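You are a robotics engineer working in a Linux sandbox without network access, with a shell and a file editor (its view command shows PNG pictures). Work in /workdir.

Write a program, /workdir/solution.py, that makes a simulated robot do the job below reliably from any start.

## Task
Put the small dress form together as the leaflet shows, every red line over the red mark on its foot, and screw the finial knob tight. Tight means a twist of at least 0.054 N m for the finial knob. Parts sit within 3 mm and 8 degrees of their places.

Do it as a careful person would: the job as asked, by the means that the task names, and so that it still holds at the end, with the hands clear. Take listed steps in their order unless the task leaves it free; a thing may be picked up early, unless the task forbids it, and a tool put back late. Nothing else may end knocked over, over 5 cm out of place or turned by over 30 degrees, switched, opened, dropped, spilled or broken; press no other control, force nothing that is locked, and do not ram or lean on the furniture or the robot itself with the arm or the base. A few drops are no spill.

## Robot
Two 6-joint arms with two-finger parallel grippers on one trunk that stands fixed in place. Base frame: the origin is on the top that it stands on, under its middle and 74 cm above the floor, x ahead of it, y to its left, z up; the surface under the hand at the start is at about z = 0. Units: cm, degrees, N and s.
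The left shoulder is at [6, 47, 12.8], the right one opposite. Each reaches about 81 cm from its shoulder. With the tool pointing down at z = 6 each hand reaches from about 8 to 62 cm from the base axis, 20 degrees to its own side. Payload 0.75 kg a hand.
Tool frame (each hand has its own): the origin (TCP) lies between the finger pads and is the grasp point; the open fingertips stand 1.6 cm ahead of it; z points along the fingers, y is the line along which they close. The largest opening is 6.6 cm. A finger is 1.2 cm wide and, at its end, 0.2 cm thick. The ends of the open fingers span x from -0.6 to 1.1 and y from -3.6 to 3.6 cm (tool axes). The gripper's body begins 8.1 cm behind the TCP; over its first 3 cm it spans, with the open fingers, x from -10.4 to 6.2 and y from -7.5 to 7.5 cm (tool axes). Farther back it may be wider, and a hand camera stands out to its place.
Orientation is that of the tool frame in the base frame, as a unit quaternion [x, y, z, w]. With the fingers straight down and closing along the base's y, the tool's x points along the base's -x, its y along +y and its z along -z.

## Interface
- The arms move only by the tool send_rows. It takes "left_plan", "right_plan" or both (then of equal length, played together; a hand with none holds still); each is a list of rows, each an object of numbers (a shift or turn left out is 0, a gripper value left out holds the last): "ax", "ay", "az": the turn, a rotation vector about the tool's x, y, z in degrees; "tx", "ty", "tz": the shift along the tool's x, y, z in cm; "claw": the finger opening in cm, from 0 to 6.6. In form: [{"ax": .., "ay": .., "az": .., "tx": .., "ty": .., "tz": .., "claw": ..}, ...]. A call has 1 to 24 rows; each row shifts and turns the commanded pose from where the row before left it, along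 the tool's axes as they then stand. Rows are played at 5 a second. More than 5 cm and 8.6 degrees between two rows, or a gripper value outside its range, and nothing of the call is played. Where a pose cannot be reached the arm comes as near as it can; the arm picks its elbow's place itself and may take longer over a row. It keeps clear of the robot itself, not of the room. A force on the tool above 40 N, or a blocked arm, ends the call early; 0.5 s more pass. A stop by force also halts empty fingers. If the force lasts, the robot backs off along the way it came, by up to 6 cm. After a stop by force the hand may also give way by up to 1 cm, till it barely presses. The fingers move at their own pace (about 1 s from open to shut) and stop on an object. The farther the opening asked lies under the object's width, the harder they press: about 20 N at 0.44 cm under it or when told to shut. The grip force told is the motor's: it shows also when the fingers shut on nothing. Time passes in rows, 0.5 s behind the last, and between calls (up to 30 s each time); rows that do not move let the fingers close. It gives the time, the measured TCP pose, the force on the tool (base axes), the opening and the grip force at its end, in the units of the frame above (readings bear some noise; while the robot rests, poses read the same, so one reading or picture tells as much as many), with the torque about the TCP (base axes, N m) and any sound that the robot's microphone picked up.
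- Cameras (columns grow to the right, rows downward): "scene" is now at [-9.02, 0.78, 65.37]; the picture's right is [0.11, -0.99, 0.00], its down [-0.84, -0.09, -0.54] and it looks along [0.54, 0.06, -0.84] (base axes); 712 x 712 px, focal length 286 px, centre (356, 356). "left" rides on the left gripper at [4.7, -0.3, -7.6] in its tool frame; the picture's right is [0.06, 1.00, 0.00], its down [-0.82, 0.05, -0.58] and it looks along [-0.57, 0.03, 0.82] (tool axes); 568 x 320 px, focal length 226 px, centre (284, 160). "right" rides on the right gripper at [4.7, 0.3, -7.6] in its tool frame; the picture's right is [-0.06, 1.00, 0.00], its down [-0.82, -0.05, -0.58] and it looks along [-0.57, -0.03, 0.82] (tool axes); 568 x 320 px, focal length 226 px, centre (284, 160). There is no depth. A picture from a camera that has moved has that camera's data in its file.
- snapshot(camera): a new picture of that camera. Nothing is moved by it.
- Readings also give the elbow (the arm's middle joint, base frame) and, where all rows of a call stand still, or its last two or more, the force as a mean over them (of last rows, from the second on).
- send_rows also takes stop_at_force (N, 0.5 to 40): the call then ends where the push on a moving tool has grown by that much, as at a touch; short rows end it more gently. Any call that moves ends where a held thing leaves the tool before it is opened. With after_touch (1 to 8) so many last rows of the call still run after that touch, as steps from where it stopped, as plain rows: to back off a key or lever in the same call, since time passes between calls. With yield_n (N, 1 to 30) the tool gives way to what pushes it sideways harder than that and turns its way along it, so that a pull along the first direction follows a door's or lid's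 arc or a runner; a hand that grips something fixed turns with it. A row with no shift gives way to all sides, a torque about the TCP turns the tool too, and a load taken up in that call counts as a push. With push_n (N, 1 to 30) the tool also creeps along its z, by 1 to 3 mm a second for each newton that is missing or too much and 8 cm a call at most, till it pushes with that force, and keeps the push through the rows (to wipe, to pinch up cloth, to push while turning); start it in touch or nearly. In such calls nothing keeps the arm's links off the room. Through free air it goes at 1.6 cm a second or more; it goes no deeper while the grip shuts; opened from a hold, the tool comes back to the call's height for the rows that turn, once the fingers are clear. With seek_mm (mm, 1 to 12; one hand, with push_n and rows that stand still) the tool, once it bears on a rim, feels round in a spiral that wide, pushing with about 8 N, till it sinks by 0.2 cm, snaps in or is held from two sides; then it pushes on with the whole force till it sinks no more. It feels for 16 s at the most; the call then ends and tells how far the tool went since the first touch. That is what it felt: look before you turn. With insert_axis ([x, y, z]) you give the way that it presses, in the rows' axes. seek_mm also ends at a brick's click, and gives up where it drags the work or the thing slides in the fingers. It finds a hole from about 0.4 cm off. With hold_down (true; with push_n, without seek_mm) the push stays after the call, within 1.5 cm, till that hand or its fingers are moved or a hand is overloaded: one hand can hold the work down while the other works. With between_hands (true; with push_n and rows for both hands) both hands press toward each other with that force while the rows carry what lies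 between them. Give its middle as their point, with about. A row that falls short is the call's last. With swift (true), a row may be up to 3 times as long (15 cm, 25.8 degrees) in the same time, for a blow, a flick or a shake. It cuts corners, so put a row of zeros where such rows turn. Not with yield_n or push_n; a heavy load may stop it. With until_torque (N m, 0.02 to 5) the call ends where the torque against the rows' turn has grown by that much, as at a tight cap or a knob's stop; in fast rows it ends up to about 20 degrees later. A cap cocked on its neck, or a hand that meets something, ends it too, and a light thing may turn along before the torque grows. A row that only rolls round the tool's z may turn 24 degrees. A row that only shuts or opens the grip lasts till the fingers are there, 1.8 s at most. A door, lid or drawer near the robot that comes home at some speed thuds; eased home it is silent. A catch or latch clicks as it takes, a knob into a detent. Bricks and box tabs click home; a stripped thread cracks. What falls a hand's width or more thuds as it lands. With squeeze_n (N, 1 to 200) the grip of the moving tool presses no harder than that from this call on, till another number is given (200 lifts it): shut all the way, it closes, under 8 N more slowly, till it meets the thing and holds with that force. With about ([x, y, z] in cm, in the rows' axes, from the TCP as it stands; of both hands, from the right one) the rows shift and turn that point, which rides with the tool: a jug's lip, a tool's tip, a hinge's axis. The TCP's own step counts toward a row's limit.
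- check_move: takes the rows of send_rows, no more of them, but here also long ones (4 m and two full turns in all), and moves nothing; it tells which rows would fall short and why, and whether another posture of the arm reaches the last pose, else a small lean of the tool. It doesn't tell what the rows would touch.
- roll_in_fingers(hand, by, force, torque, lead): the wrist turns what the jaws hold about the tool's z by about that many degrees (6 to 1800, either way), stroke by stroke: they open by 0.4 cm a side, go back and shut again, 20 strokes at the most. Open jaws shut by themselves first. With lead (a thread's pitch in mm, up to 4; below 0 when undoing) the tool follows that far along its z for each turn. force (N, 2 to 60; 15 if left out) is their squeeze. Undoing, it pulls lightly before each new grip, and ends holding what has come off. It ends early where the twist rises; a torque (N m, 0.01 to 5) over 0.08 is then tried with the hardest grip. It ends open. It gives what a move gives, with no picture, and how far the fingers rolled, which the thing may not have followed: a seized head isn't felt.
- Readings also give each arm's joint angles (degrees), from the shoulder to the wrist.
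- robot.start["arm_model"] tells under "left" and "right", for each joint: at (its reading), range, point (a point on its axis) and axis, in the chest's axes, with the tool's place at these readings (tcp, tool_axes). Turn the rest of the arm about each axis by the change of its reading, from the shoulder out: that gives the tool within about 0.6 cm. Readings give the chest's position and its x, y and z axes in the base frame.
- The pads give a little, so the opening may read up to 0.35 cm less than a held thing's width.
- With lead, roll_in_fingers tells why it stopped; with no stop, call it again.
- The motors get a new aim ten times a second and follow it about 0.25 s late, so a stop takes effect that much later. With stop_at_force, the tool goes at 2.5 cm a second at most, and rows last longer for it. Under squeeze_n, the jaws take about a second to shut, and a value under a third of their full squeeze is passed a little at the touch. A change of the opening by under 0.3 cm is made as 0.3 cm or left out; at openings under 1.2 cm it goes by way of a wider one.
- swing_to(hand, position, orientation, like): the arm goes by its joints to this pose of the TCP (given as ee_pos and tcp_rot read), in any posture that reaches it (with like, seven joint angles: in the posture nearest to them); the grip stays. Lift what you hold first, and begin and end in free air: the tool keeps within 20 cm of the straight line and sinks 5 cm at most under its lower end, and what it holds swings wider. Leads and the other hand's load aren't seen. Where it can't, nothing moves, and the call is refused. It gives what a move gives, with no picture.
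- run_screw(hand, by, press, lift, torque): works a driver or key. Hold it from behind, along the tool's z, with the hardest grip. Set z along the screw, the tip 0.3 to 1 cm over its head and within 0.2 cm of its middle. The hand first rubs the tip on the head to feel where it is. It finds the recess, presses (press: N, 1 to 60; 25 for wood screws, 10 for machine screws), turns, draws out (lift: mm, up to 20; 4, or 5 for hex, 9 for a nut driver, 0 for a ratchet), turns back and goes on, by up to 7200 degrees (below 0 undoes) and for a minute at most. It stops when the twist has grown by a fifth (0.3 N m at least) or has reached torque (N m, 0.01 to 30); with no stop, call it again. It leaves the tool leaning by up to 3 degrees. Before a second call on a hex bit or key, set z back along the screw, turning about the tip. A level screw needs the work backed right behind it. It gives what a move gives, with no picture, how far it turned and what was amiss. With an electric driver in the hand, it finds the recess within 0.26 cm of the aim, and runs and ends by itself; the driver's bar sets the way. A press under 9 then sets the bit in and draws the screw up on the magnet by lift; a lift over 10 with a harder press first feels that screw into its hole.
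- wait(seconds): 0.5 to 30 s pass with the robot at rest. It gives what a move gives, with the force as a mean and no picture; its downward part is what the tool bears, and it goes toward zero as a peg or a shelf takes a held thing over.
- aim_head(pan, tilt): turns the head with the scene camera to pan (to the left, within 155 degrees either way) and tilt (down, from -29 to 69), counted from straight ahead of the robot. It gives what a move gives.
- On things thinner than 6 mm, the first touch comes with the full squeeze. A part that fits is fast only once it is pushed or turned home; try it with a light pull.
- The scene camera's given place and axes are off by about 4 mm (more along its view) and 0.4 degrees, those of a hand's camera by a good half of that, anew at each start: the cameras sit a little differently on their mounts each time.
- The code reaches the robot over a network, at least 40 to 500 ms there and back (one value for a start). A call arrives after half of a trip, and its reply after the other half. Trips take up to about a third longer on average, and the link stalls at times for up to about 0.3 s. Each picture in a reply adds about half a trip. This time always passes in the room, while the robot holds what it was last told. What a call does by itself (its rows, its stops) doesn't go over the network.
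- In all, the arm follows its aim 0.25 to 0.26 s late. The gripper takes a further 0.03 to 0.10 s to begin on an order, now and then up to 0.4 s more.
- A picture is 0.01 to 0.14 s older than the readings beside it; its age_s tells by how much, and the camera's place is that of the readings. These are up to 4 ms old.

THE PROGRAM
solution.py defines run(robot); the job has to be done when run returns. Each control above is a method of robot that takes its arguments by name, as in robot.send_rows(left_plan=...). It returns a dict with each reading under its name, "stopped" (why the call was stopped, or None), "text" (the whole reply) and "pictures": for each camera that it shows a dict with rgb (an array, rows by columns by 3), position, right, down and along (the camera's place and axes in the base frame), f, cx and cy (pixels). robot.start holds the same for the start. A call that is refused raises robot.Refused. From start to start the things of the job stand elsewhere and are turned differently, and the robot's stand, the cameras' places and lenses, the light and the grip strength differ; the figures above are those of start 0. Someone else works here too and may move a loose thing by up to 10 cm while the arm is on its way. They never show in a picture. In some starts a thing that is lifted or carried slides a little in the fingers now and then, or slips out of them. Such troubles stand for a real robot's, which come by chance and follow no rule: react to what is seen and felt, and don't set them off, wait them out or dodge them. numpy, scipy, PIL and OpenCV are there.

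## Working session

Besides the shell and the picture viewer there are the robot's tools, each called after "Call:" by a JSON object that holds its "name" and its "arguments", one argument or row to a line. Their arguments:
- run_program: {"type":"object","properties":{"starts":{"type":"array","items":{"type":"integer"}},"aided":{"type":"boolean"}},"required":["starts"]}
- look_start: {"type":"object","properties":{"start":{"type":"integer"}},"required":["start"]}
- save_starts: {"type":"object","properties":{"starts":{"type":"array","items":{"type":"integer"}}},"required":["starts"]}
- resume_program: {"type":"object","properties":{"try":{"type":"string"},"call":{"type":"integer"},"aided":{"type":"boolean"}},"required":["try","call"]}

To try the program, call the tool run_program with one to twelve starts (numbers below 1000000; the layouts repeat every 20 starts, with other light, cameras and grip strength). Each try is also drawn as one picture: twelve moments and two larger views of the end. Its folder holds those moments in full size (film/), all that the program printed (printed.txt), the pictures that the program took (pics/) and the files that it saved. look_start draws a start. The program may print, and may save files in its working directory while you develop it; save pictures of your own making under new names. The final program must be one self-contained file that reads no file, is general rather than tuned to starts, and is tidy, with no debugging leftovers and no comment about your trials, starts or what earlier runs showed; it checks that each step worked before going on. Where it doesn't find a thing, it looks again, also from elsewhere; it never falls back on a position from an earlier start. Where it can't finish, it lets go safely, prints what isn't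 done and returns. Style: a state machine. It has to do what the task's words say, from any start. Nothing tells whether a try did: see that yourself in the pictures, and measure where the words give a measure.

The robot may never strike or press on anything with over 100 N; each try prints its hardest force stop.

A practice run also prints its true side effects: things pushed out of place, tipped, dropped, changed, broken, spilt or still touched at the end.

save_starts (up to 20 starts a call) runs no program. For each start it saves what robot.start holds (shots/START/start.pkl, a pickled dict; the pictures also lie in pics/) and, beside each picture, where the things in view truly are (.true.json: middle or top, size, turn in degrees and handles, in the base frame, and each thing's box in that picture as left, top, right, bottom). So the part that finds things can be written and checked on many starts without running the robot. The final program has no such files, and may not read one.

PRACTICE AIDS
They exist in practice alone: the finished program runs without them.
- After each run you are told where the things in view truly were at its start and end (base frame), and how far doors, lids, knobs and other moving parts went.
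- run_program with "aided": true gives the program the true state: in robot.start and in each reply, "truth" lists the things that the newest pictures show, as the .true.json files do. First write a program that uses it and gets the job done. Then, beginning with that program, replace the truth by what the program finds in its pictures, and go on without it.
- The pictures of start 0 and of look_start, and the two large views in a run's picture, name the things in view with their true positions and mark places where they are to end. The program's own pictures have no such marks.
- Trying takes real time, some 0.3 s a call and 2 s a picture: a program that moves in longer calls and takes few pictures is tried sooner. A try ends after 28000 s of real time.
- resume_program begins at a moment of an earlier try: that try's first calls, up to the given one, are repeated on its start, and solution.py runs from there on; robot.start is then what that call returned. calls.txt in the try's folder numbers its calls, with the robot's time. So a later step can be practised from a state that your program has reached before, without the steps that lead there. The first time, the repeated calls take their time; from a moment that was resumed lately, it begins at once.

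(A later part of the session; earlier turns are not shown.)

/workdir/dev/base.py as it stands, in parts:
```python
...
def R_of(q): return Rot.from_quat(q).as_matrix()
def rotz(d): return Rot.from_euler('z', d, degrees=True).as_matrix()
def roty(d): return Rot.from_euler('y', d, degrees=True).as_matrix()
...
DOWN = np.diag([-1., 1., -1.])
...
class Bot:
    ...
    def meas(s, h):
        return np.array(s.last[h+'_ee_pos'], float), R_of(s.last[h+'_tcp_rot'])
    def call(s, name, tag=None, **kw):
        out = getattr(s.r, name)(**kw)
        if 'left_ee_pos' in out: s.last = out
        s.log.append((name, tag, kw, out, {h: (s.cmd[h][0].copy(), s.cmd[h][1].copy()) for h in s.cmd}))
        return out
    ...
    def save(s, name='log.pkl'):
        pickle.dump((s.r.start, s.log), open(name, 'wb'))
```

View /workdir/pics/m.png

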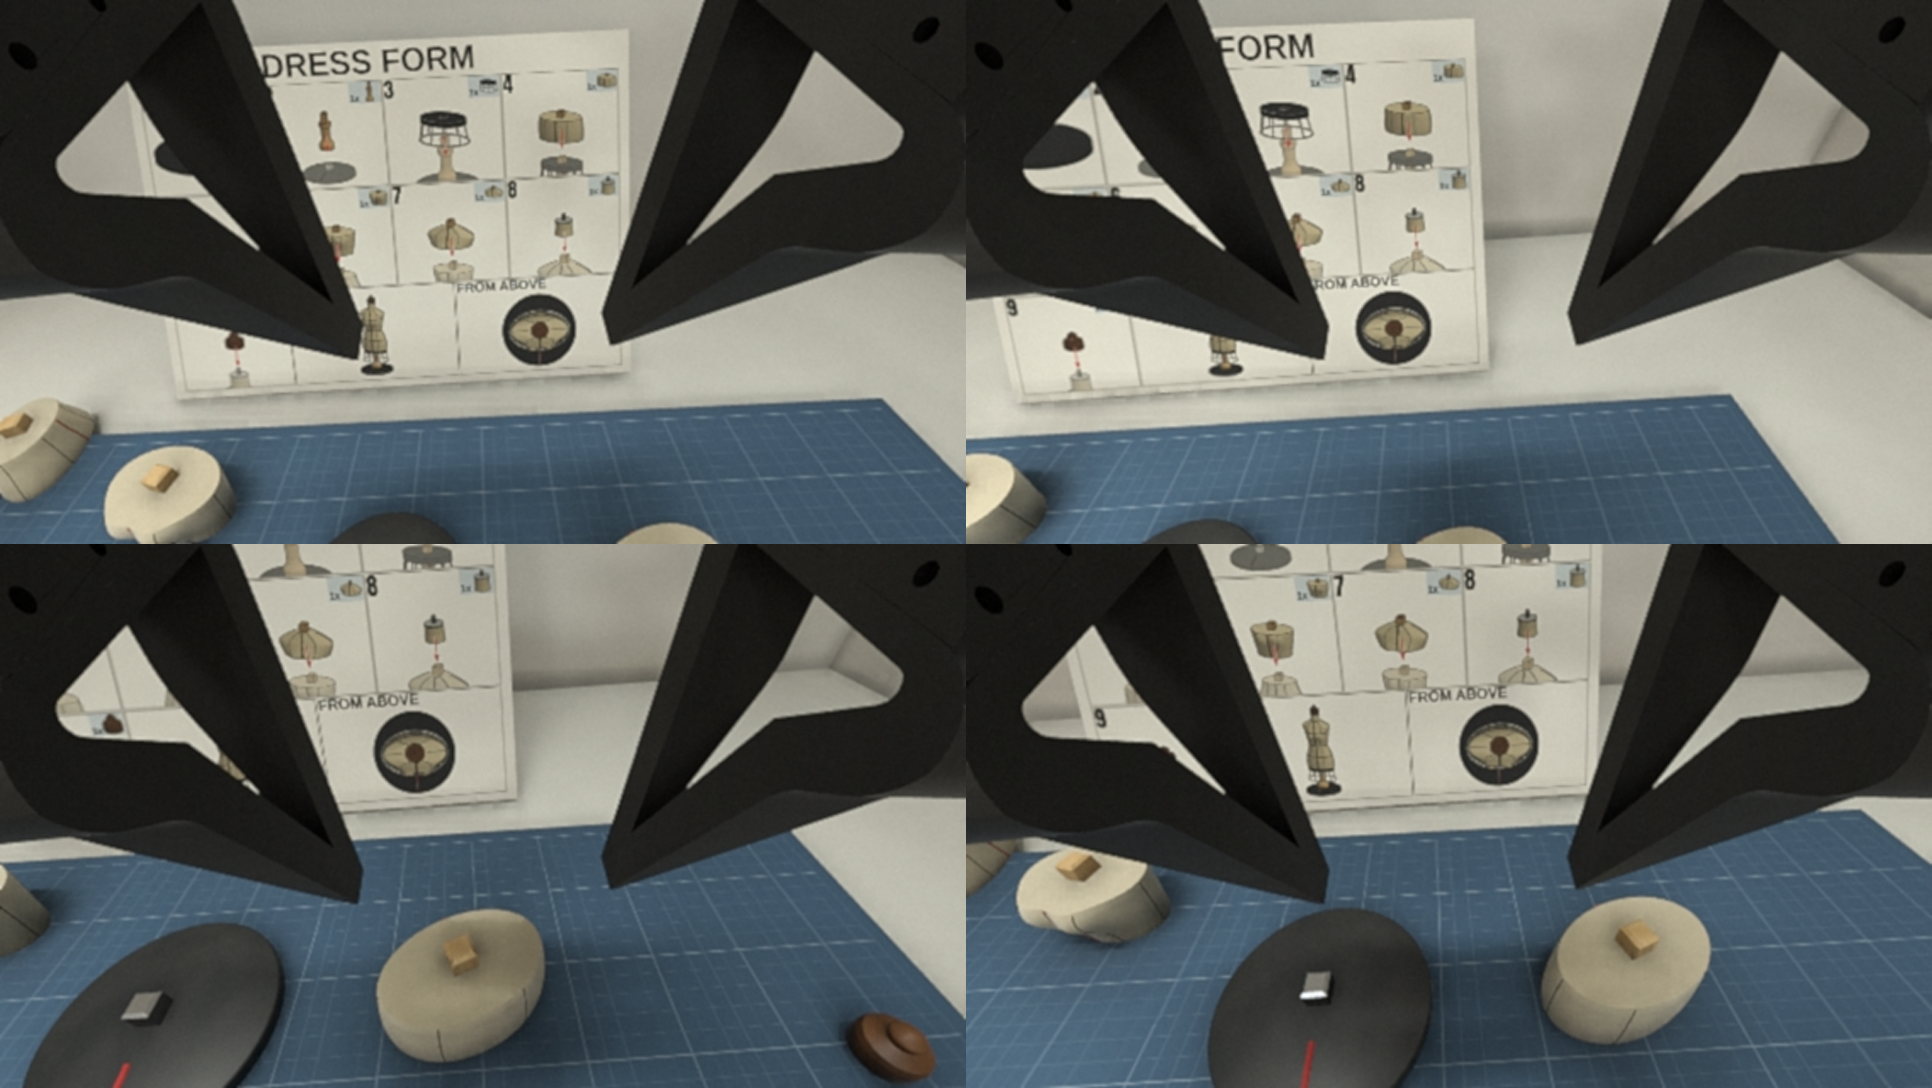

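View /workdir/pics/m1.png

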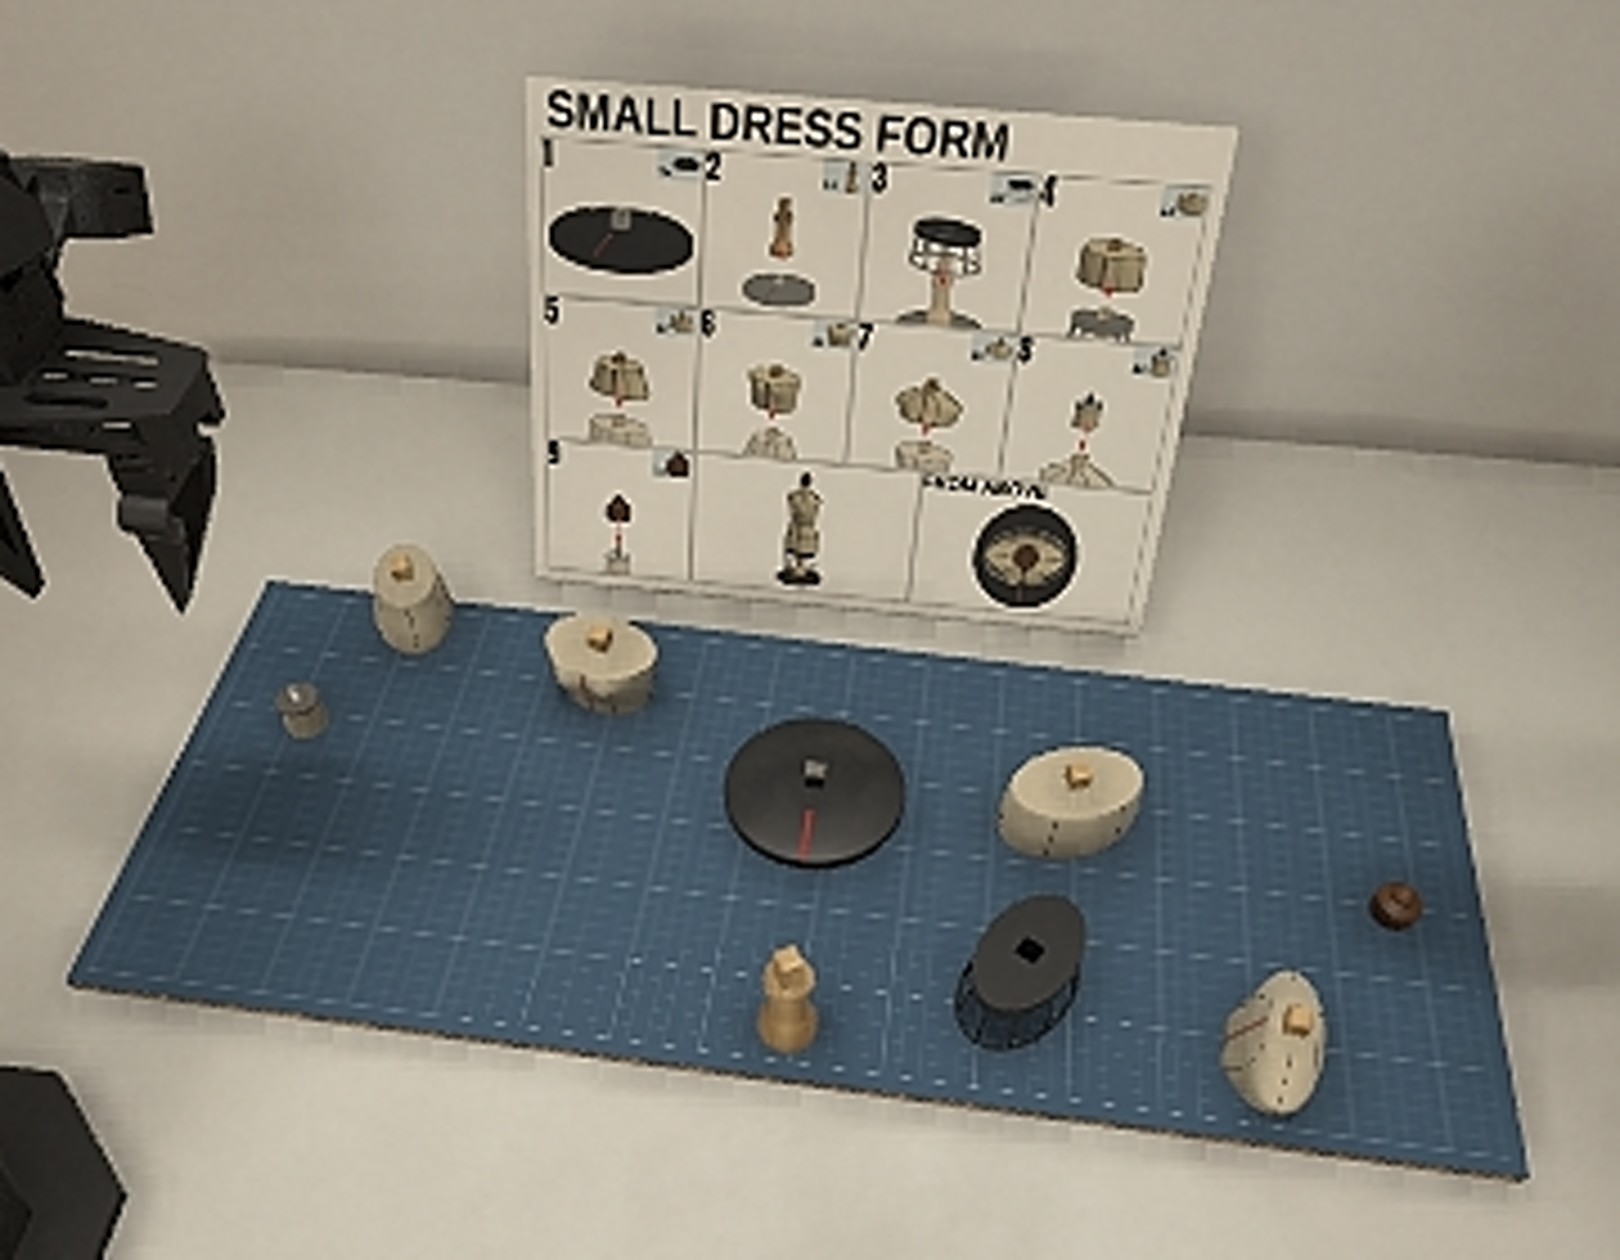

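```bash
cd /workdir; cat > dev/kin.py <<'EOF'
SH = {'left': np.array([6., 47., 12.8]), 'right': np.array([6., -47., 12.8])}
L1, L2, L3, A0 = 30.594, 30.0, 19.97, 11.31
def fk(h, q):
    s = -1 if h == 'left' else 1
    Rb = rotz(s*q[0])
    e = SH[h] + Rb @ roty(q[1]+A0) @ [0,0,L1]
    Rf = Rb @ roty(q[1]+q[3])
    w = e + Rf @ [0,0,L2]
    R = Rf @ rotz(s*q[4]) @ roty(q[5]) @ rotz(s*q[6])
    return w + R @ [0,0,L3], R, e, w
def ik(h, p, R, flip=False):
    s = -1 if h == 'left' else 1
    w = np.asarray(p) - R[:,2]*L3 - SH[h]
    d = np.linalg.norm(w)
    if d > L1+L2: return None
    az = np.degrees(np.arctan2(w[1], w[0]))
    el = np.degrees(np.arctan2(np.hypot(w[0], w[1]), w[2]))
    a = np.degrees(np.arccos((L1*L1+d*d-L2*L2)/(2*L1*d)))
    b = np.degrees(np.arccos((L2*L2+d*d-L1*L1)/(2*L2*d)))
    q2 = el-a-A0; q4 = el+b-q2
    M = (rotz(az) @ roty(q2+q4)).T @ R
    q6 = np.degrees(np.arccos(np.clip(M[2,2],-1,1)))
    q5 = np.degrees(np.arctan2(M[1,2], M[0,2])); q7 = np.degrees(np.arctan2(M[2,1], -M[2,0]))
    if flip: q5 = (q5+360)%360-180; q7 = (q7+360)%360-180; q6 = -q6
    return np.array([s*az, q2, 0, q4, s*q5, q6, s*q7])
EOF
cat dev/base.py dev/kin.py > /tmp/t.py; cat >> /tmp/t.py <<'EOF'
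st, log = pickle.load(open('/workdir/runs/003_start0/log.pkl','rb'))
np.set_printoptions(precision=2, suppress=True)
outs=[l[3] for l in log if l[0]=='send_rows']+[pickle.load(open(f'/workdir/shots/{s}/start.pkl','rb')) for s in range(6)]
for o in outs:
    for h in ('left','right'):
        q=np.array(o[h+'_joint angles']); p,R,e,w=fk(h,q)
        Rm=R_of(o[h+'_tcp_rot'])
        print(h, p-o[h+'_ee_pos'], Rot.from_matrix(R.T@Rm).as_rotvec(degrees=True), e-o[h+'_elbow'], ik(h,o[h+'_ee_pos'],Rm)-q)
for s in range(20):
    o=pickle.load(open(f'/workdir/shots/{s}/start.pkl','rb'))
    P=o['pictures']
    r=[]
    for h in ('left','right'):
        R=R_of(o[h+'_tcp_rot']); c=P[h]
        r+= [R.T@(c['position']-o[h+'_ee_pos']), R.T@c['along'], c['f']]
    print(s,P['scene']['position'],P['scene']['f'],P['scene']['rgb'].shape,*r, o['chest position'], o['arm_model']['left']['point'][1])
EOF
python3 /tmp/t.py
```

```text
left [ 0.06 -0.05 -0.01] [ 0.12  0.01 -0.  ] [ 0.01 -0.02 -0.03] [-0.11 -0.17  0.    0.14  0.11 -0.01 -0.1 ]
right [0.01 0.03 0.02] [0.03 0.02 0.06] [ 0.    0.03 -0.02] [-0.01 -0.05  0.    0.11 -0.   -0.03  0.05]
left [ 0.   -0.04  0.02] [-0.04 -0.01  0.01] [-0.01  0.02 -0.05] [-0.05 -0.04  0.    0.07 -0.04 -0.03 -0.06]
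right [ 0.03  0.04 -0.03] [-0.01 -0.11  0.01] [0.05 0.03 0.05] [-0.01 -0.16  0.    0.09 -0.05 -0.04 -0.  ]
left [0.01 0.   0.03] [-0.04 -0.01 -0.01] [-0.04 -0.03 -0.05] [ 0.05 -0.02  0.    0.09 -0.04 -0.06  0.05]
right [-0.01  0.05 -0.06] [-0.04 -0.04  0.02] [ 0.05  0.07 -0.09] [-0.03 -0.53  0.    0.92  0.03 -0.44  0.13]
left [ 0.03 -0.04  0.01] [-0.02 -0.06 -0.11] [ 0.07 -0.06 -0.04] [-0.02 -0.11  0.    0.13 -0.04 -0.06  0.09]
right [-0.04  0.06  0.01] [-0.03 -0.08  0.01] [-0.03  0.02 -0.05] [-0.05 -1.62  0.    3.25  0.11 -1.64  0.5 ]
left [ 0.05 -0.01  0.01] [-0.06  0.03 -0.01] [ 0.02 -0.03  0.07] [ 0.06 -0.06  0.    0.07 -0.04  0.04  0.07]
right [ 0.02  0.03 -0.04] [-0.05 -0.05  0.02] [ 0.    0.03 -0.06] [ 0.   -0.12  0.    0.1  -0.01 -0.05  0.02]
left [ 0.   -0.03  0.01] [-0.04 -0.01 -0.02] [-0.03 -0.01  0.06] [-0.02 -0.02  0.    0.05 -0.04 -0.02 -0.01]
right [ 0.    0.05 -0.03] [-0.   -0.01  0.09] [ 0.07  0.03 -0.  ] [-0.05 -0.07  0.    0.02  0.01  0.03  0.03]
left [ 0.01 -0.03  0.02] [-0.04 -0.01 -0.02] [0.08 0.   0.05] [-0.01 -0.04  0.    0.08 -0.04 -0.04  0.  ]
right [0.03 0.   0.06] [ 0.02  0.05 -0.02] [0.02 0.04 0.02] [ 0.02  0.02  0.    0.09  0.01 -0.05  0.02]
left [ 0.02 -0.04  0.03] [-0.04 -0.01 -0.02] [0.08 0.   0.05] [-0.02 -0.06  0.    0.12 -0.04 -0.05 -0.01]
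right [ 0.03  0.02 -0.06] [-0.01 -0.05  0.07] [ 0.07  0.09 -0.05] [ 0.02 -0.11  0.    0.06 -0.04  0.02  0.09]
left [ 0.01 -0.04 -0.03] [ 0.01 -0.1  -0.02] [0.08 0.   0.05] [-0.04 -0.11  0.    0.05 -0.04 -0.03 -0.03]
right [0.03 0.03 0.  ] [ 0.07 -0.11 -0.08] [ 0.02  0.02 -0.04] [ 0.06 -0.1   0.    0.19 -0.15 -0.07  0.02]
left [-0.01 -0.05 -0.03] [-0.02 -0.05 -0.06] [-0.01 -0.    0.04] [-0.03 -0.08  0.    0.06 -0.05  0.01  0.03]
right [0.01 0.07 0.01] [ 0.07 -0.04  0.06] [ 0.    0.03 -0.02] [-0.01 -0.12  0.    0.18 -0.08 -0.04  0.04]
left [ 0.06 -0.04 -0.06] [ 0.01 -0.12  0.03] [ 0.07 -0.02  0.01] [ 0.07 -0.27  0.    0.33 -0.1  -0.15  0.02]
right [ 0.02  0.03 -0.04] [-0.1  -0.04  0.05] [-0.02  0.05  0.01] [-0.04 -0.14  0.    0.11  0.05 -0.06  0.02]
left [-0.04 -0.08  0.03] [-0.1  -0.11 -0.12] [ 0.04 -0.01 -0.03] [-0.02 -1.31  0.    2.66 -0.17 -1.33  0.02]
right [ 0.02  0.05 -0.02] [-0.03 -0.07  0.09] [-0.04  0.03 -0.01] [-0.02 -0.13  0.    0.11 -0.03 -0.04  0.05]
left [ 0.03 -0.07  0.01] [ 0.05 -0.04 -0.06] [ 0.02 -0.    0.  ] [-0.02 -0.21  0.    0.31 -0.   -0.16  0.03]
right [ 0.02  0.03 -0.02] [-0.09 -0.05 -0.04] [0.03 0.01 0.02] [-0.01 -0.15  0.    0.18  0.02 -0.14 -0.05]
left [ 0.03 -0.04 -0.01] [-0.   -0.14  0.04] [0.07 0.01 0.03] [ 0.05 -0.2   0.    0.3  -0.11 -0.18 -0.01]
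right [-0.01  0.01  0.06] [-0.01  0.01  0.06] [ 0.01 -0.01 -0.01] [-0.02 -0.01  0.    0.13  0.01 -0.13  0.03]
left [ 0.03 -0.06 -0.03] [ 0.04  0.05 -0.08] [ 0.06 -0.04 -0.03] [-0.07 -0.11  0.    0.08  0.06  0.04  0.03]
right [-0.01  0.04  0.01] [ 0.06 -0.06 -0.02] [-0.03  0.05 -0.03] [-0.   -0.05  0.    0.11 -0.08 -0.04 -0.04]
0 [-9.02  0.78 65.37] 286.4 (712, 712, 3) [ 4.74 -0.3  -7.56] [-0.57  0.03  0.82] 225.7 [ 4.61  0.28 -7.54] [-0.57 -0.03  0.82] 225.7 [-0.01, 0.01, 12.82] [6.0, 47.0, 0.0]
1 [-9.55 -0.24 64.78] 285.7 (712, 712, 3) [ 4.67 -0.3  -7.55] [-0.57  0.04  0.82] 225.7 [ 4.74  0.36 -7.53] [-0.57 -0.03  0.82] 225.7 [-0.03, 0.0, 12.81] [6.0, 47.0, 0.0]
2 [-8.56 -0.73 65.91] 366.5 (712, 712, 3) [ 4.73 -0.33 -7.57] [-0.57  0.03  0.82] 225.7 [ 4.59  0.33 -7.56] [-0.57 -0.03  0.82] 225.7 [0.0, 0.01, 12.8] [6.0, 47.0, 0.0]
3 [-8.54  0.25 65.89] 334.6 (712, 712, 3) [ 4.7  -0.3  -7.54] [-0.57  0.04  0.82] 225.7 [ 4.7   0.17 -7.56] [-0.58 -0.04  0.82] 225.7 [-0.0, -0.02, 12.79] [6.0, 47.0, 0.0]
4 [-9.19 -0.1  65.09] 280.9 (712, 712, 3) [ 4.7  -0.29 -7.56] [-0.57  0.03  0.82] 225.7 [ 4.66  0.19 -7.58] [-0.58 -0.04  0.82] 225.7 [0.01, 0.01, 12.81] [6.0, 47.0, 0.0]
5 [-8.07  0.84 66.6 ] 305.8 (712, 712, 3) [ 4.73 -0.27 -7.55] [-0.57  0.04  0.82] 225.7 [ 4.67  0.34 -7.58] [-0.57 -0.04  0.82] 225.7 [-0.01, 0.0, 12.79] [6.0, 47.0, 0.0]
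6 [-8.61  0.45 65.82] 299.6 (712, 712, 3) [ 4.69 -0.28 -7.56] [-0.57  0.04  0.82] 225.7 [ 4.69  0.18 -7.53] [-0.58 -0.03  0.82] 225.7 [0.0, -0.0, 12.8] [6.0, 47.0, 0.0]
7 [-9.54  0.1  64.79] 337.3 (712, 712, 3) [ 4.69 -0.26 -7.58] [-0.57  0.03  0.82] 225.7 [ 4.79  0.27 -7.57] [-0.57 -0.03  0.82] 225.7 [0.01, 0.03, 12.82] [6.0, 47.0, 0.0]
8 [-9.32  0.19 65.  ] 300.9 (712, 712, 3) [ 4.7  -0.29 -7.56] [-0.57  0.03  0.82] 225.7 [ 4.6   0.34 -7.56] [-0.57 -0.04  0.82] 225.7 [0.02, -0.0, 12.8] [6.0, 47.0, 0.0]
9 [-10.02  -0.03  64.36] 292.2 (712, 712, 3) [ 4.74 -0.29 -7.55] [-0.57  0.04  0.82] 225.7 [ 4.59  0.23 -7.54] [-0.57 -0.03  0.82] 225.7 [-0.02, -0.0, 12.8] [6.0, 47.0, 0.0]
10 [-8.25 -1.11 66.39] 305.3 (712, 712, 3) [ 4.7  -0.31 -7.54] [-0.57  0.04  0.82] 225.7 [ 4.7   0.36 -7.52] [-0.57 -0.03  0.82] 225.7 [-0.02, -0.01, 12.81] [6.0, 47.0, 0.0]
11 [-9.48  0.18 64.85] 341.0 (712, 712, 3) [ 4.68 -0.29 -7.54] [-0.57  0.03  0.82] 225.7 [ 4.7   0.39 -7.55] [-0.57 -0.04  0.82] 225.7 [0.0, -0.0, 12.81] [6.0, 47.0, 0.0]
12 [-9.05 -0.22 65.29] 324.6 (712, 712, 3) [ 4.73 -0.29 -7.55] [-0.57  0.04  0.82] 225.7 [ 4.67  0.19 -7.53] [-0.58 -0.03  0.82] 225.7 [-0.03, -0.01, 12.78] [6.0, 47.0, 0.0]
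13 [-8.49 -0.44 65.96] 276.3 (712, 712, 3) [ 4.68 -0.28 -7.53] [-0.57  0.04  0.82] 225.7 [ 4.79  0.32 -7.56] [-0.57 -0.03  0.82] 225.7 [0.0, 0.01, 12.8] [6.0, 47.0, 0.0]
14 [-8.13 -0.3  66.47] 362.8 (712, 712, 3) [ 4.68 -0.24 -7.52] [-0.57  0.03  0.82] 225.7 [ 4.8   0.22 -7.52] [-0.57 -0.03  0.82] 225.7 [0.02, 0.02, 12.8] [6.0, 47.0, 0.0]
15 [-9.25 -0.66 65.1 ] 328.8 (712, 712, 3) [ 4.72 -0.3  -7.56] [-0.57  0.04  0.82] 225.7 [ 4.63  0.19 -7.56] [-0.57 -0.03  0.82] 225.7 [-0.02, 0.01, 12.8] [6.0, 47.0, 0.0]
16 [-8.33 -1.43 66.34] 334.3 (712, 712, 3) [ 4.72 -0.31 -7.53] [-0.58  0.03  0.82] 225.7 [ 4.73  0.27 -7.46] [-0.57 -0.03  0.82] 225.7 [0.01, -0.02, 12.79] [6.0, 47.0, 0.0]
17 [-9.28  0.12 65.05] 298.3 (712, 712, 3) [ 4.7  -0.26 -7.56] [-0.57  0.04  0.82] 225.7 [ 4.77  0.23 -7.59] [-0.57 -0.03  0.82] 225.7 [-0.0, -0.0, 12.8] [6.0, 47.0, 0.0]
18 [-8.15 -0.06 66.42] 310.3 (712, 712, 3) [ 4.72 -0.3  -7.57] [-0.57  0.04  0.82] 225.7 [ 4.69  0.39 -7.54] [-0.57 -0.03  0.82] 225.7 [0.01, 0.01, 12.79] [6.0, 47.0, 0.0]
19 [-9.44  0.37 64.88] 345.4 (712, 712, 3) [ 4.73 -0.24 -7.56] [-0.57  0.03  0.82] 225.7 [ 4.78  0.2  -7.54] [-0.57 -0.03  0.82] 225.7 [-0.02, 0.01, 12.8] [6.0, 47.0, 0.0]
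```

```bash
cd /workdir; cat >> dev/kin.py <<'EOF'
def ok(h, p, R):
    q = ik(h, p, R)
    if q is None: return False
    return q[3] > 24 and -100 < q[1] < 68 and abs(q[4]) < 170 and q[5] < 122 and abs(q[6]) < 170 and q[3] < 170
def TR(az, tilt, roll=0): return rotz(az) @ roty(-tilt) @ DOWN @ rotz(roll)
def jmove(b, h, p, R, tag=None, claw=None, step=4.0):
    q0 = ik(h, *b.cmd[h]); q1 = ik(h, p, R)
    N = 200
    P = [fk(h, q0+(q1-q0)*i/N)[:2] for i in range(N+1)]
    P[0] = b.cmd[h]; P[-1] = (np.array(p, float), R)
    rows = []; i0 = 0
    for i in range(1, N+1):
        nxt = P[min(i+1, N)]
        if i == N or np.linalg.norm(nxt[0]-P[i0][0]) > step or Rot.from_matrix(P[i0][1].T@nxt[1]).magnitude() > np.radians(8):
            t = P[i0][1].T@(P[i][0]-P[i0][0]); a = Rot.from_matrix(P[i0][1].T@P[i][1]).as_rotvec(degrees=True)
            row = dict(tx=t[0], ty=t[1], tz=t[2], ax=a[0], ay=a[1], az=a[2])
            if claw is not None: row['claw'] = claw
            rows.append({k: float(v) for k, v in row.items()}); i0 = i
    b.cmd[h] = P[-1]
    for i in range(0, len(rows), 24):
        out = b.call('send_rows', tag, **{h+'_plan': rows[i:i+24]})
        if out['stopped']: print('STOP', out['stopped']); break
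    pm, Rm = b.meas(h)
    print(tag, h, 'cmd', np.round(p,2), 'err', np.round(pm-p,2), np.round(Rot.from_matrix(Rm@R.T).as_rotvec(degrees=True),2), 'F', out[h+'_contact_force'], 'J', out[h+'_joint angles'], 't', out['clock'])
    return out
EOF
cat > dev/e2.py <<'EOF'
def run(robot):
    b = Bot(robot)
    T = {t['name'].replace('dress form ','').split()[0]: t for t in robot.start['truth']}
    park = {'left': ([22, 45, 25], TR(0,0)), 'right': ([22, -45, 25], TR(0,0))}
    for h in park: jmove(b, h, *park[h])
    b.call('snapshot', 'scene', camera='scene')
    for h, names in (('right', ['turned','hem','hip','shoulder','finial','foot']), ('left', ['foot','turned','bust','waist','neck'])):
        for n in names:
            c = np.array(T[n]['centre'])
            az0 = np.degrees(np.arctan2(*(c-SH[h])[1::-1]))
            for tilt, daz in [(0,0),(0,-90),(0,90),(30,-90),(30,-45),(30,0),(30,45),(30,90),(50,50),(50,0),(50,-50)]:
                R = TR(az0+daz, tilt)
                for d in (6,7,8,9,10):
                    p = c - R @ [0.5,0,d]
                    if p[2] > (11.5 if n=='turned' else 8.8): break
                if not ok(h,p,R): continue
                pu, Ru = b.cmd[h]
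                pu = pu - Ru[:,2]*5 + [0,0,2]
                if ok(h,pu,Ru): jmove(b,h,pu,Ru)
                pu = p - R[:,2]*5 + [0,0,2]
                if ok(h,pu,R): jmove(b,h,pu,R)
                jmove(b, h, p, R, tag=f'{n} {tilt} {daz}')
                b.call('snapshot', f'{n} {tilt} {daz}', camera=h)
        pu, Ru = b.cmd[h]
        jmove(b, h, pu+[0,0,10], Ru)
        if h == 'left':
            for (y,z) in [(18,22),(10,22),(18,14),(10,14),(4,12)]:
                for x in (55,53,51,49,47):
                    R = TR(-20,50); p = np.array([x+(z-14)*0.6,y,z])
                    if ok(h,p,R):
                        jmove(b,h,p,R); b.call('snapshot','leaflet',camera=h); break
        jmove(b, h, *park[h])
    b.save()
EOF
cat dev/base.py dev/kin.py dev/e2.py > solution.py
```

```text
(no output)
```

Call:
{"name": "run_program", "arguments": {
  "starts": [0],
  "aided": true
}}

```text
start 0: the program ran to its end; ended at 588 s after 474 calls; force stops 3, the hardest at 47 N; side effects: none; picture: runs/004_start0/film.png
truly, at the start (base frame, cm): dress form foot middle [39.1, 4.0, 2.3], turned -92.0 degrees; turned column middle [23.2, 3.9, 4.8], turned -149.0 degrees; hem cage middle [27.1, -8.7, 3.0], turned -32.0 degrees; hip section middle [38.9, -11.5, 3.5], turned 109.0 degrees; waist section middle [51.7, 32.7, 3.2], turned 19.0 degrees; bust section middle [46.0, 18.3, 3.6], turned -106.0 degrees; shoulder section middle [24.5, -22.5, 3.2], turned 169.0 degrees; neck section middle [41.5, 36.9, 2.5], turned 89.0 degrees; finial knob middle [34.4, -30.5, 2.2], turned 118.0 degrees; dress form work board middle [36.1, 4.1, 0.5], turned -92.0 degrees; dress form leaflet middle [65.5, 4.1, 13.3], turned -91.0 degrees
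truly, at the end (base frame, cm): dress form foot middle [39.1, 4.0, 2.3], turned -92.0 degrees; turned column middle [24.1, 4.3, 4.8], turned -141.0 degrees; hem cage middle [27.1, -8.7, 3.0], turned -32.0 degrees; hip section middle [38.9, -11.5, 3.5], turned 109.0 degrees; waist section middle [51.7, 32.7, 3.2], turned 19.0 degrees; bust section middle [46.0, 18.3, 3.6], turned -106.0 degrees; shoulder section middle [32.4, -18.4, 3.2], turned 151.0 degrees; neck section middle [41.5, 36.9, 2.5], turned 89.0 degrees; finial knob middle [34.4, -30.5, 2.2], turned 118.0 degrees
.2   0.42] [-0.66 -0.49  0.17] F [0.2, -0.9, 2.2] J [34.8, -3.9, 0.0, 127.5, -36.9, 47.9, 87.6] t 559.0
None left cmd [36.64 34.19 15.14] err [-0.37  0.2  -0.69] [0.18 0.59 0.11] F [0.1, -0.4, -3.0] J [39.0, -10.7, 0.0, 123.4, -32.1, 60.1, 82.6] t 560.0
None left cmd [39.98 31.55 15.14] err [-0.27  0.23 -0.07] [-0.23 -0.23 -0.1 ] F [-3.6, 3.4, -1.0] J [38.7, 9.7, 0.0, 97.7, -27.5, 85.4, 118.1] t 561.8
neck 30 90 left cmd [40.66 33.95  8.81] err [-0.14 -0.16  0.44] [-0.8  -0.42  0.26] F [1.0, -0.4, 1.5] J [35.5, 12.7, 0.0, 105.2, -28.8, 74.3, 120.9] t 562.8
None left cmd [39.98 31.55 15.14] err [-0.2   0.25 -0.9 ] [0.56 0.74 0.28] F [0.0, -0.2, -3.1] J [38.6, 11.1, 0.0, 97.6, -27.5, 85.4, 118.4] t 564.0
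None left cmd [32.25 30.64 14.52] err [-0.04  0.03 -0.11] [0.1  0.23 0.49] F [2.4, -4.2, -0.3] J [61.4, -5.4, 0.0, 127.5, -52.2, 74.2, 118.6] t 565.8
neck 50 50 left cmd [35.42 32.78  9.31] err [-0.1  -0.06  0.41] [-0.97 -0.48  0.41] F [0.2, -0.8, 2.6] J [53.8, 0.1, 0.0, 132.2, -59.1, 62.7, 125.0] t 566.8
None left cmd [32.25 30.64 14.52] err [-0.08  0.32 -0.54] [0.45 0.12 0.11] F [0.1, 0.2, -3.1] J [61.3, -5.4, 0.0, 128.6, -52.7, 73.4, 119.1] t 567.8
None left cmd [36.94 47.09 14.52] err [-0.36 -0.07 -0.19] [-0.73  0.22 -0.15] F [-2.3, -1.4, 0.7] J [-30.1, -5.7, 0.0, 128.4, 52.8, 74.3, -119.2] t 574.0
neck 50 -50 left cmd [38.5  43.6   9.31] err [-0.03  0.06  0.29] [-0.51 -0.29 -0.35] F [1.2, 0.2, 1.0] J [-22.4, 0.8, 0.0, 132.1, 59.7, 63.4, -125.2] t 575.0
None left cmd [38.5  43.6  19.31] err [-0.23  0.   -0.67] [-1.63  0.79  0.32] F [0.9, -0.2, -3.3] J [-22.6, -9.6, 0.0, 123.5, 53.7, 74.7, -106.9] t 576.3
None left cmd [59.8 18.  22. ] err [-0.45  0.3  -0.3 ] [ 0.03  1.03 -0.4 ] F [-5.1, 3.2, -0.6] J [30.8, 20.3, 0.0, 77.6, -13.7, 34.5, 18.5] t 579.1
None left cmd [59.8 10.  22. ] err [-0.33  0.18 -0.19] [-0.05  0.52 -0.15] F [-6.4, 4.9, -2.0] J [38.8, 30.5, 0.0, 61.1, -21.1, 42.4, 28.4] t 580.4
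None left cmd [55. 18. 14.] err [-0.04  0.   -1.1 ] [0.45 1.22 0.15] F [5.8, -5.2, -1.8] J [34.4, 18.8, 0.0, 97.2, -34.4, 19.5, 42.6] t 581.9
None left cmd [55. 10. 14.] err [-0.4   0.22 -0.07] [ 0.    0.51 -0.25] F [-5.0, 5.5, 0.7] J [42.5, 25.9, 0.0, 84.2, -38.0, 27.9, 49.7] t 583.2
None left cmd [53.8  4.  12. ] err [-0.37  0.25 -0.2 ] [ 0.1  0.5 -0.2] F [-3.7, 5.5, -0.3] J [48.5, 33.9, 0.0, 74.8, -41.8, 32.6, 56.3] t 584.4
None left cmd [22 45 25] err [ 0.07  0.15 -0.08] [-0.57 -0.92  0.  ] F [2.1, -0.8, 2.7] J [6.0, -38.0, 0.0, 118.8, 0.5, 98.2, 6.0] t 588.3
```

```bash
cd /workdir/runs/004_start0; grep -n -B1 -A2 STOP printed.txt | cut -c1-250; cat > /workdir/dev/mont.py <<'EOF'
import cv2, numpy as np, pickle, sys
def mont(ims, cols, path, labels=None):
    ims=[im.copy() for im in ims]
    if labels:
        for im,l in zip(ims,labels): cv2.putText(im,str(l),(4,16),0,0.55,(255,255,0),1,cv2.LINE_AA)
    H=max(i.shape[0] for i in ims); W=max(i.shape[1] for i in ims)
    ims=[cv2.copyMakeBorder(i,0,H-i.shape[0],0,W-i.shape[1],cv2.BORDER_CONSTANT) for i in ims]
    while len(ims)%cols: ims.append(np.zeros_like(ims[0]))
    cv2.imwrite(path,np.vstack([np.hstack(ims[i:i+cols]) for i in range(0,len(ims),cols)])[:,:,::-1])
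EOF
python3 -c "
import sys; sys.path.insert(0,'/workdir/dev')
from mont import *
st,log=pickle.load(open('log.pkl','rb'))
import collections
G=collections.defaultdict(list)
for i,l in enumerate(log):
    if l[0]=='snapshot':
        G[l[1].split()[0]].append((i,l[1],list(l[3]['pictures'].values())[0]))
for k,v in G.items():
    if k=='scene': continue
    print(k,len(v))
    if k=='leaflet': mont([cv2.resize(p['rgb'][::-1,::-1],None,fx=1.7,fy=1.7,interpolation=cv2.INTER_CUBIC) for _,_,p in v],2,f'/workdir/pics/{k}.png')
    else: mont([cv2.resize(p['rgb'][:200,164:404][::-1,::-1],None,fx=2,fy=2,interpolation=cv2.INTER_CUBIC) for _,_,p in v[:12]],4,f'/workdir/pics/{k}.png',[f'{i} {t}' for i,t,_ in v])
"
```

```text
107-None right cmd [ 18.99 -23.27  15.84] err [ 0.06 -0.27 -0.43] [-0.37 -0.61 -0.21] F [0.4, 0.0, -3.0] J [82.3, -22.1, 0.0, 132.1, -32.6, 65.4, 87.0] t 196.2
108:STOP stopped in row 7 (right hand): the arm was blocked; the commanded pose is now the measured one
109-None right cmd [ 21.15 -26.94  15.84] err [-0.37  0.21 -1.02] [-2.6   1.87 -2.33] F [0.7, -3.4, -2.3] J [56.0, -36.0, 0.0, 141.3, -3.4, 48.2, 6.9] t 198.3
110-shoulder 30 0 right cmd [ 22.65 -24.95   9.51] err [-0.55  0.28 -0.57] [-2.44  1.47 -1.7 ] F [0.9, -0.4, 1.6] J [56.0, -24.5, 0.0, 146.4, -4.8, 31.1, 8.1] t 199.3
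--
120-None right cmd [ 26.83 -32.64  14.58] err [-0.89  0.58 -1.1 ] [-2.21  2.43 -1.57] F [1.2, 0.4, -2.8] J [1.1, -13.9, 0.0, 137.6, 48.5, 76.7, -119.7] t 212.5
121:STOP stopped in row 8 (right hand): the arm was blocked (upper arm on something outside); the commanded pose is now the measured one
122-None right cmd [ 18.23 -30.8   14.58] err [ 0.85 -1.25 -3.05] [-21.46  11.21   9.75] F [-0.1, -1.9, -2.0] J [40.7, -45.9, 0.0, 152.3, 10.7, 49.4, -28.3] t 214.7
123-shoulder 50 0 right cmd [ 20.54 -27.75   9.37] err [-0.53 -3.01 -3.64] [-21.58  10.54  10.44] F [0.3, -0.2, 2.0] J [42.3, -33.3, 0.0, 159.0, 15.1, 29.9, -33.8] t 215.7
124-None right cmd [ 18.23 -30.8   14.58] err [ 0.69 -1.13 -3.38] [-21.86  11.33  10.55] F [0.5, 0.3, -2.9] J [41.3, -45.3, 0.0, 152.6, 10.7, 48.9, -28.6] t 216.8
125:STOP stopped in row 3 (right hand): the arm was blocked; the commanded pose is now the measured one
126-None right cmd [ 14.11 -23.03  14.58] err [ 4.5  -9.29 -3.84] [-15.43  27.14  54.33] F [2.1, 2.4, 1.3] J [43.6, -42.3, 0.0, 150.7, 6.9, 52.5, -18.0] t 217.9
127-shoulder 50 -50 right cmd [ 17.94 -22.84   9.37] err [ 1.07 -8.83 -4.88] [-15.23  26.38  53.9 ] F [0.6, 0.1, 0.9] J [44.8, -31.4, 0.0, 159.1, 9.1, 32.6, -20.0] t 219.0
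--
129-None right cmd [ 34.83 -30.25  16.2 ] err [ -0.18   9.35 -13.23] [-15.63  26.98  54.09] F [-6.2, -3.2, 7.4] J [45.5, 34.5, 0.0, 83.1, -6.1, 91.9, -38.7] t 222.8
130:STOP stopped in row 2 (right hand): the force on the tool passed its limit at 46 N (the readings are from after the stop); the commanded pose is now the measured one
131-finial 0 0 right cmd [ 34.83 -30.25   9.2 ] err [-0.08  9.42 -6.25] [-14.98  25.09  53.77] F [-1.8, -1.7, 2.1] J [45.4, 33.4, 0.0, 84.4, -6.1, 89.8, -38.2] t 223.8
132-None right cmd [ 34.83 -30.25  16.2 ] err [ 1.88 11.92 -7.16] [-14.97  25.08  53.61] F [-5.2, -5.5, -0.4] J [45.8, 34.9, 0.0, 69.2, -6.0, 103.4, -39.1] t 224.8
--
139-None right cmd [ 31.35 -25.25  15.71] err [-0.67  7.25 -6.01] [-15.59  25.98  53.84] F [3.3, 5.7, -0.1] J [62.6, 18.1, 0.0, 96.5, -25.6, 82.7, 67.6] t 244.5
140:STOP stopped in row 2 (right hand): the force on the tool passed its limit at 46 N (the readings are from after the stop); the commanded pose is now the measured one
141-finial 30 -90 right cmd [ 32.61 -27.42   9.38] err [-1.6   8.19 -2.55] [-14.62  22.55  56.11] F [-0.7, 0.1, -0.5] J [61.8, 16.6, 0.0, 104.6, -28.0, 72.7, 70.1] t 245.8
142-None right cmd [ 31.35 -25.25  15.71] err [-1.39  8.44 -3.65] [-15.12  23.49  56.04] F [-0.2, 0.8, -2.5] J [64.6, 15.7, 0.0, 94.9, -26.0, 84.2, 67.0] t 246.9
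--
167-None right cmd [35.8  -1.09 15.81] err [-18.23   6.7  -11.08] [-19.64  18.38  37.84] F [2.6, 8.3, -0.6] J [72.4, 40.5, 0.0, 64.2, 14.7, 73.9, -23.7] t 282.1
168:STOP stopped in row 2 (right hand): the force on the tool passed its limit at 47 N (the readings are from after the stop); the commanded pose is now the measured one
169-foot 30 0 right cmd [37.16  1.01  9.48] err [-19.52   5.96  -5.13] [-14.31  15.12  35.88] F [-0.6, -0.9, 3.2] J [72.9, 38.8, 0.0, 68.5, 15.2, 64.9, -23.1] t 283.4
170-None right cmd [35.8  -1.09 15.81] err [-16.94   7.4   -6.28] [-15.56  16.36  35.62] F [-0.1, 0.8, -2.8] J [71.3, 36.9, 0.0, 61.7, 14.6, 75.4, -21.7] t 284.5
turned 22
hem 10
hip 10
shoulder 11
finial 11
foot 16
bust 10
waist 10
neck 10
leaflet 5
```

View /workdir/pics/leaflet.png

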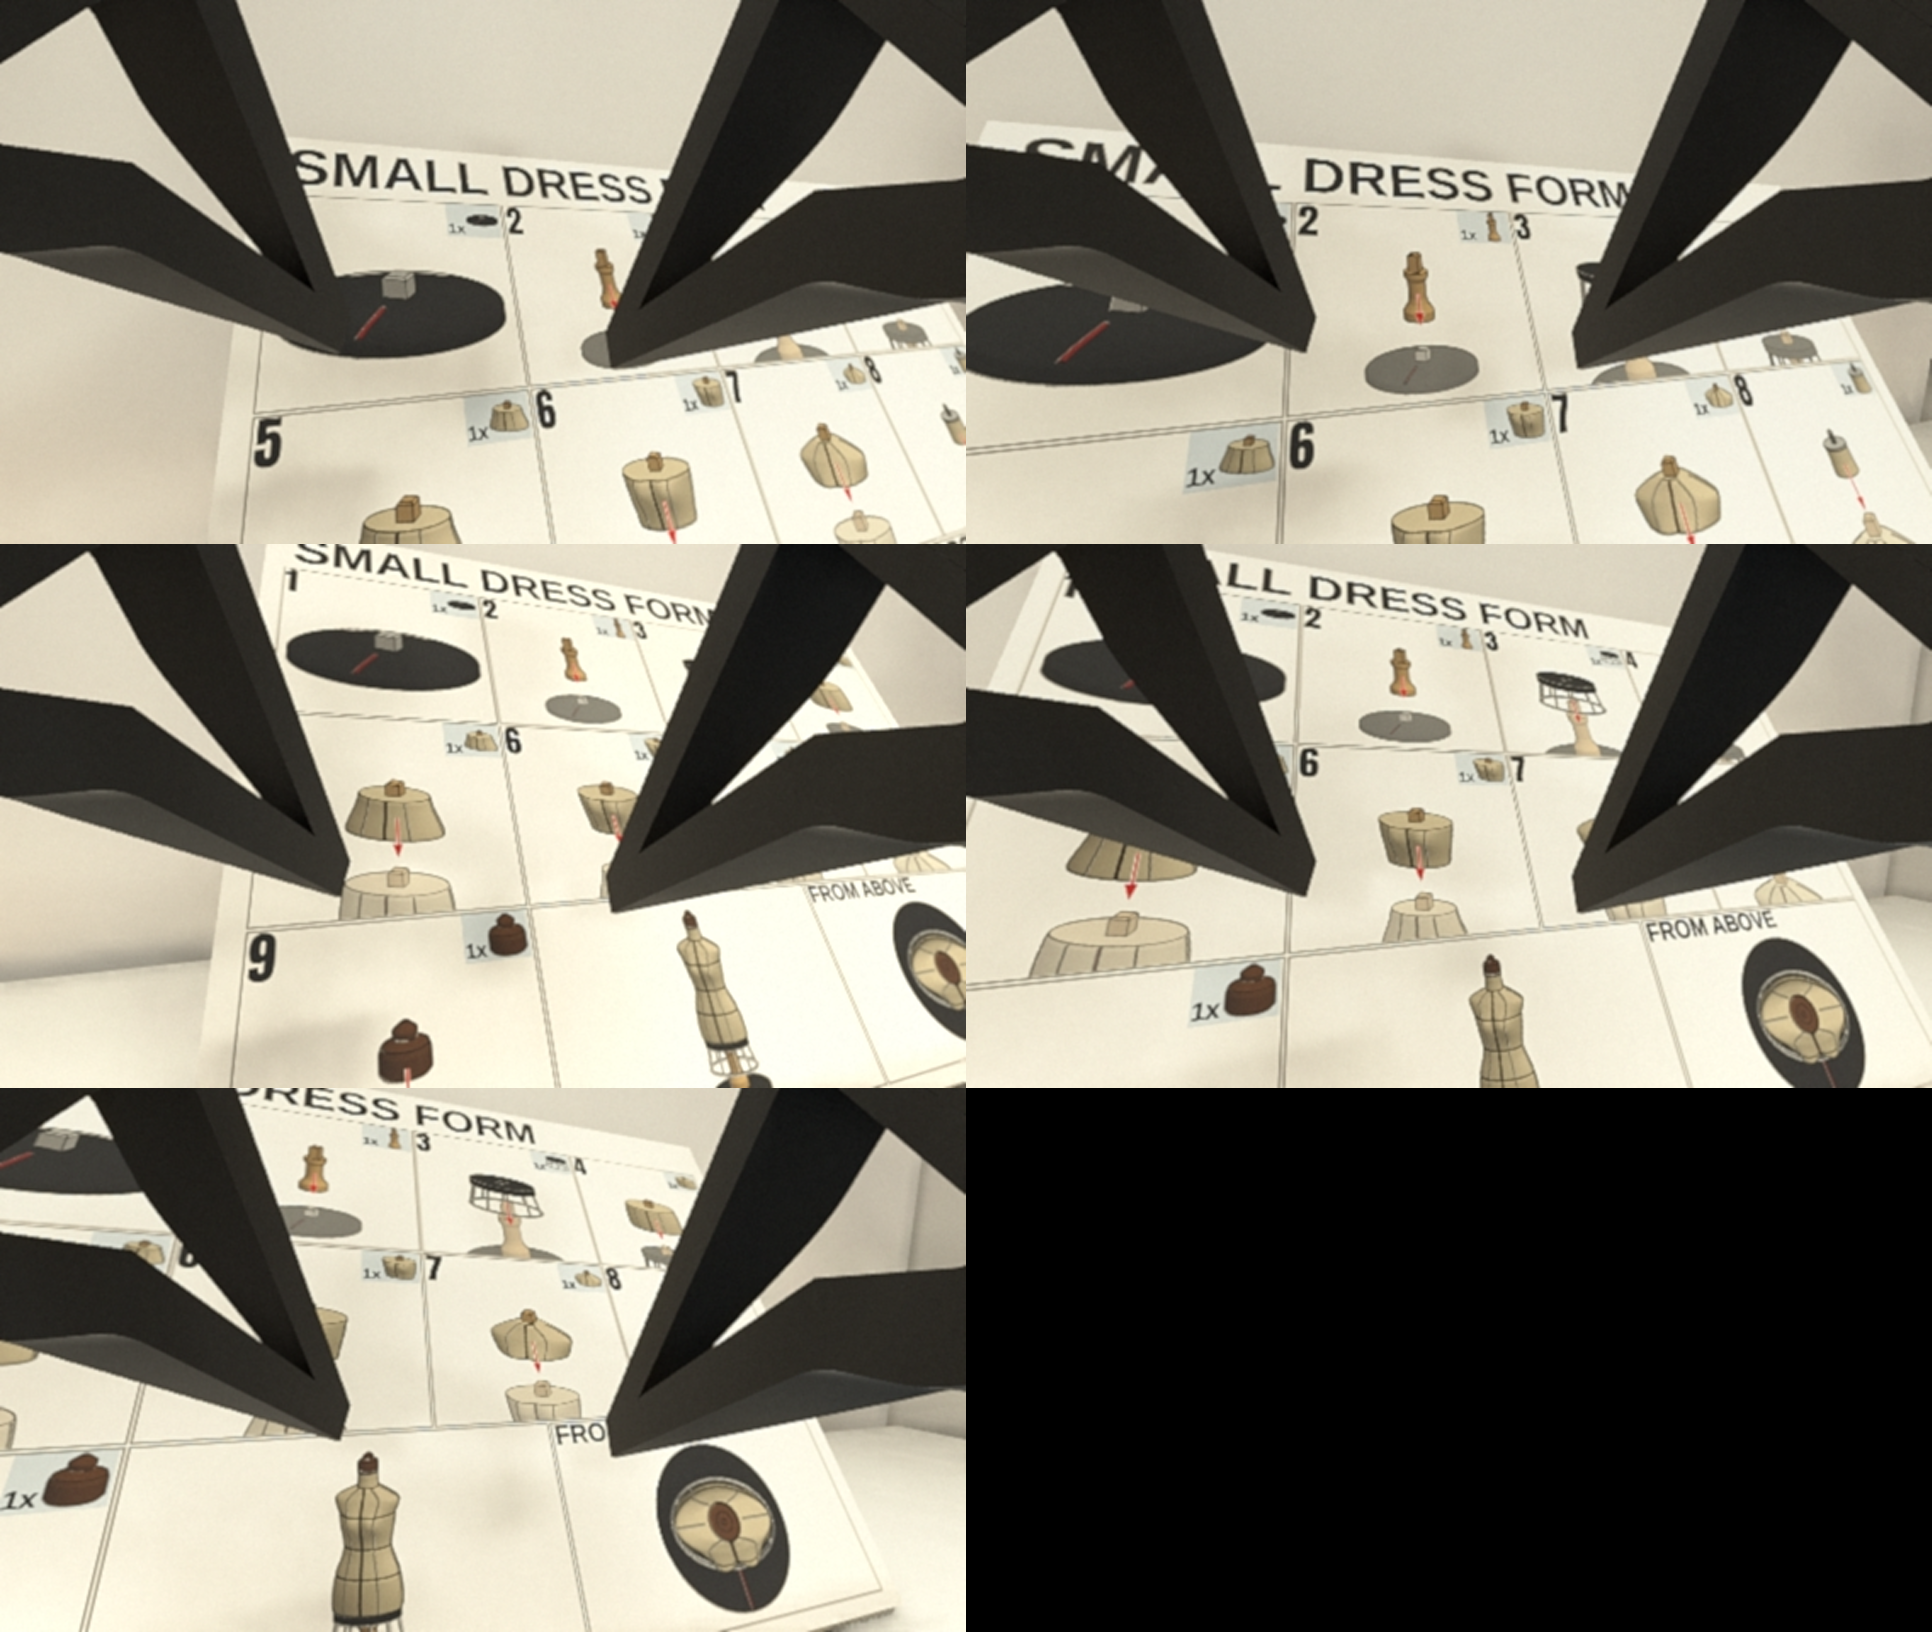

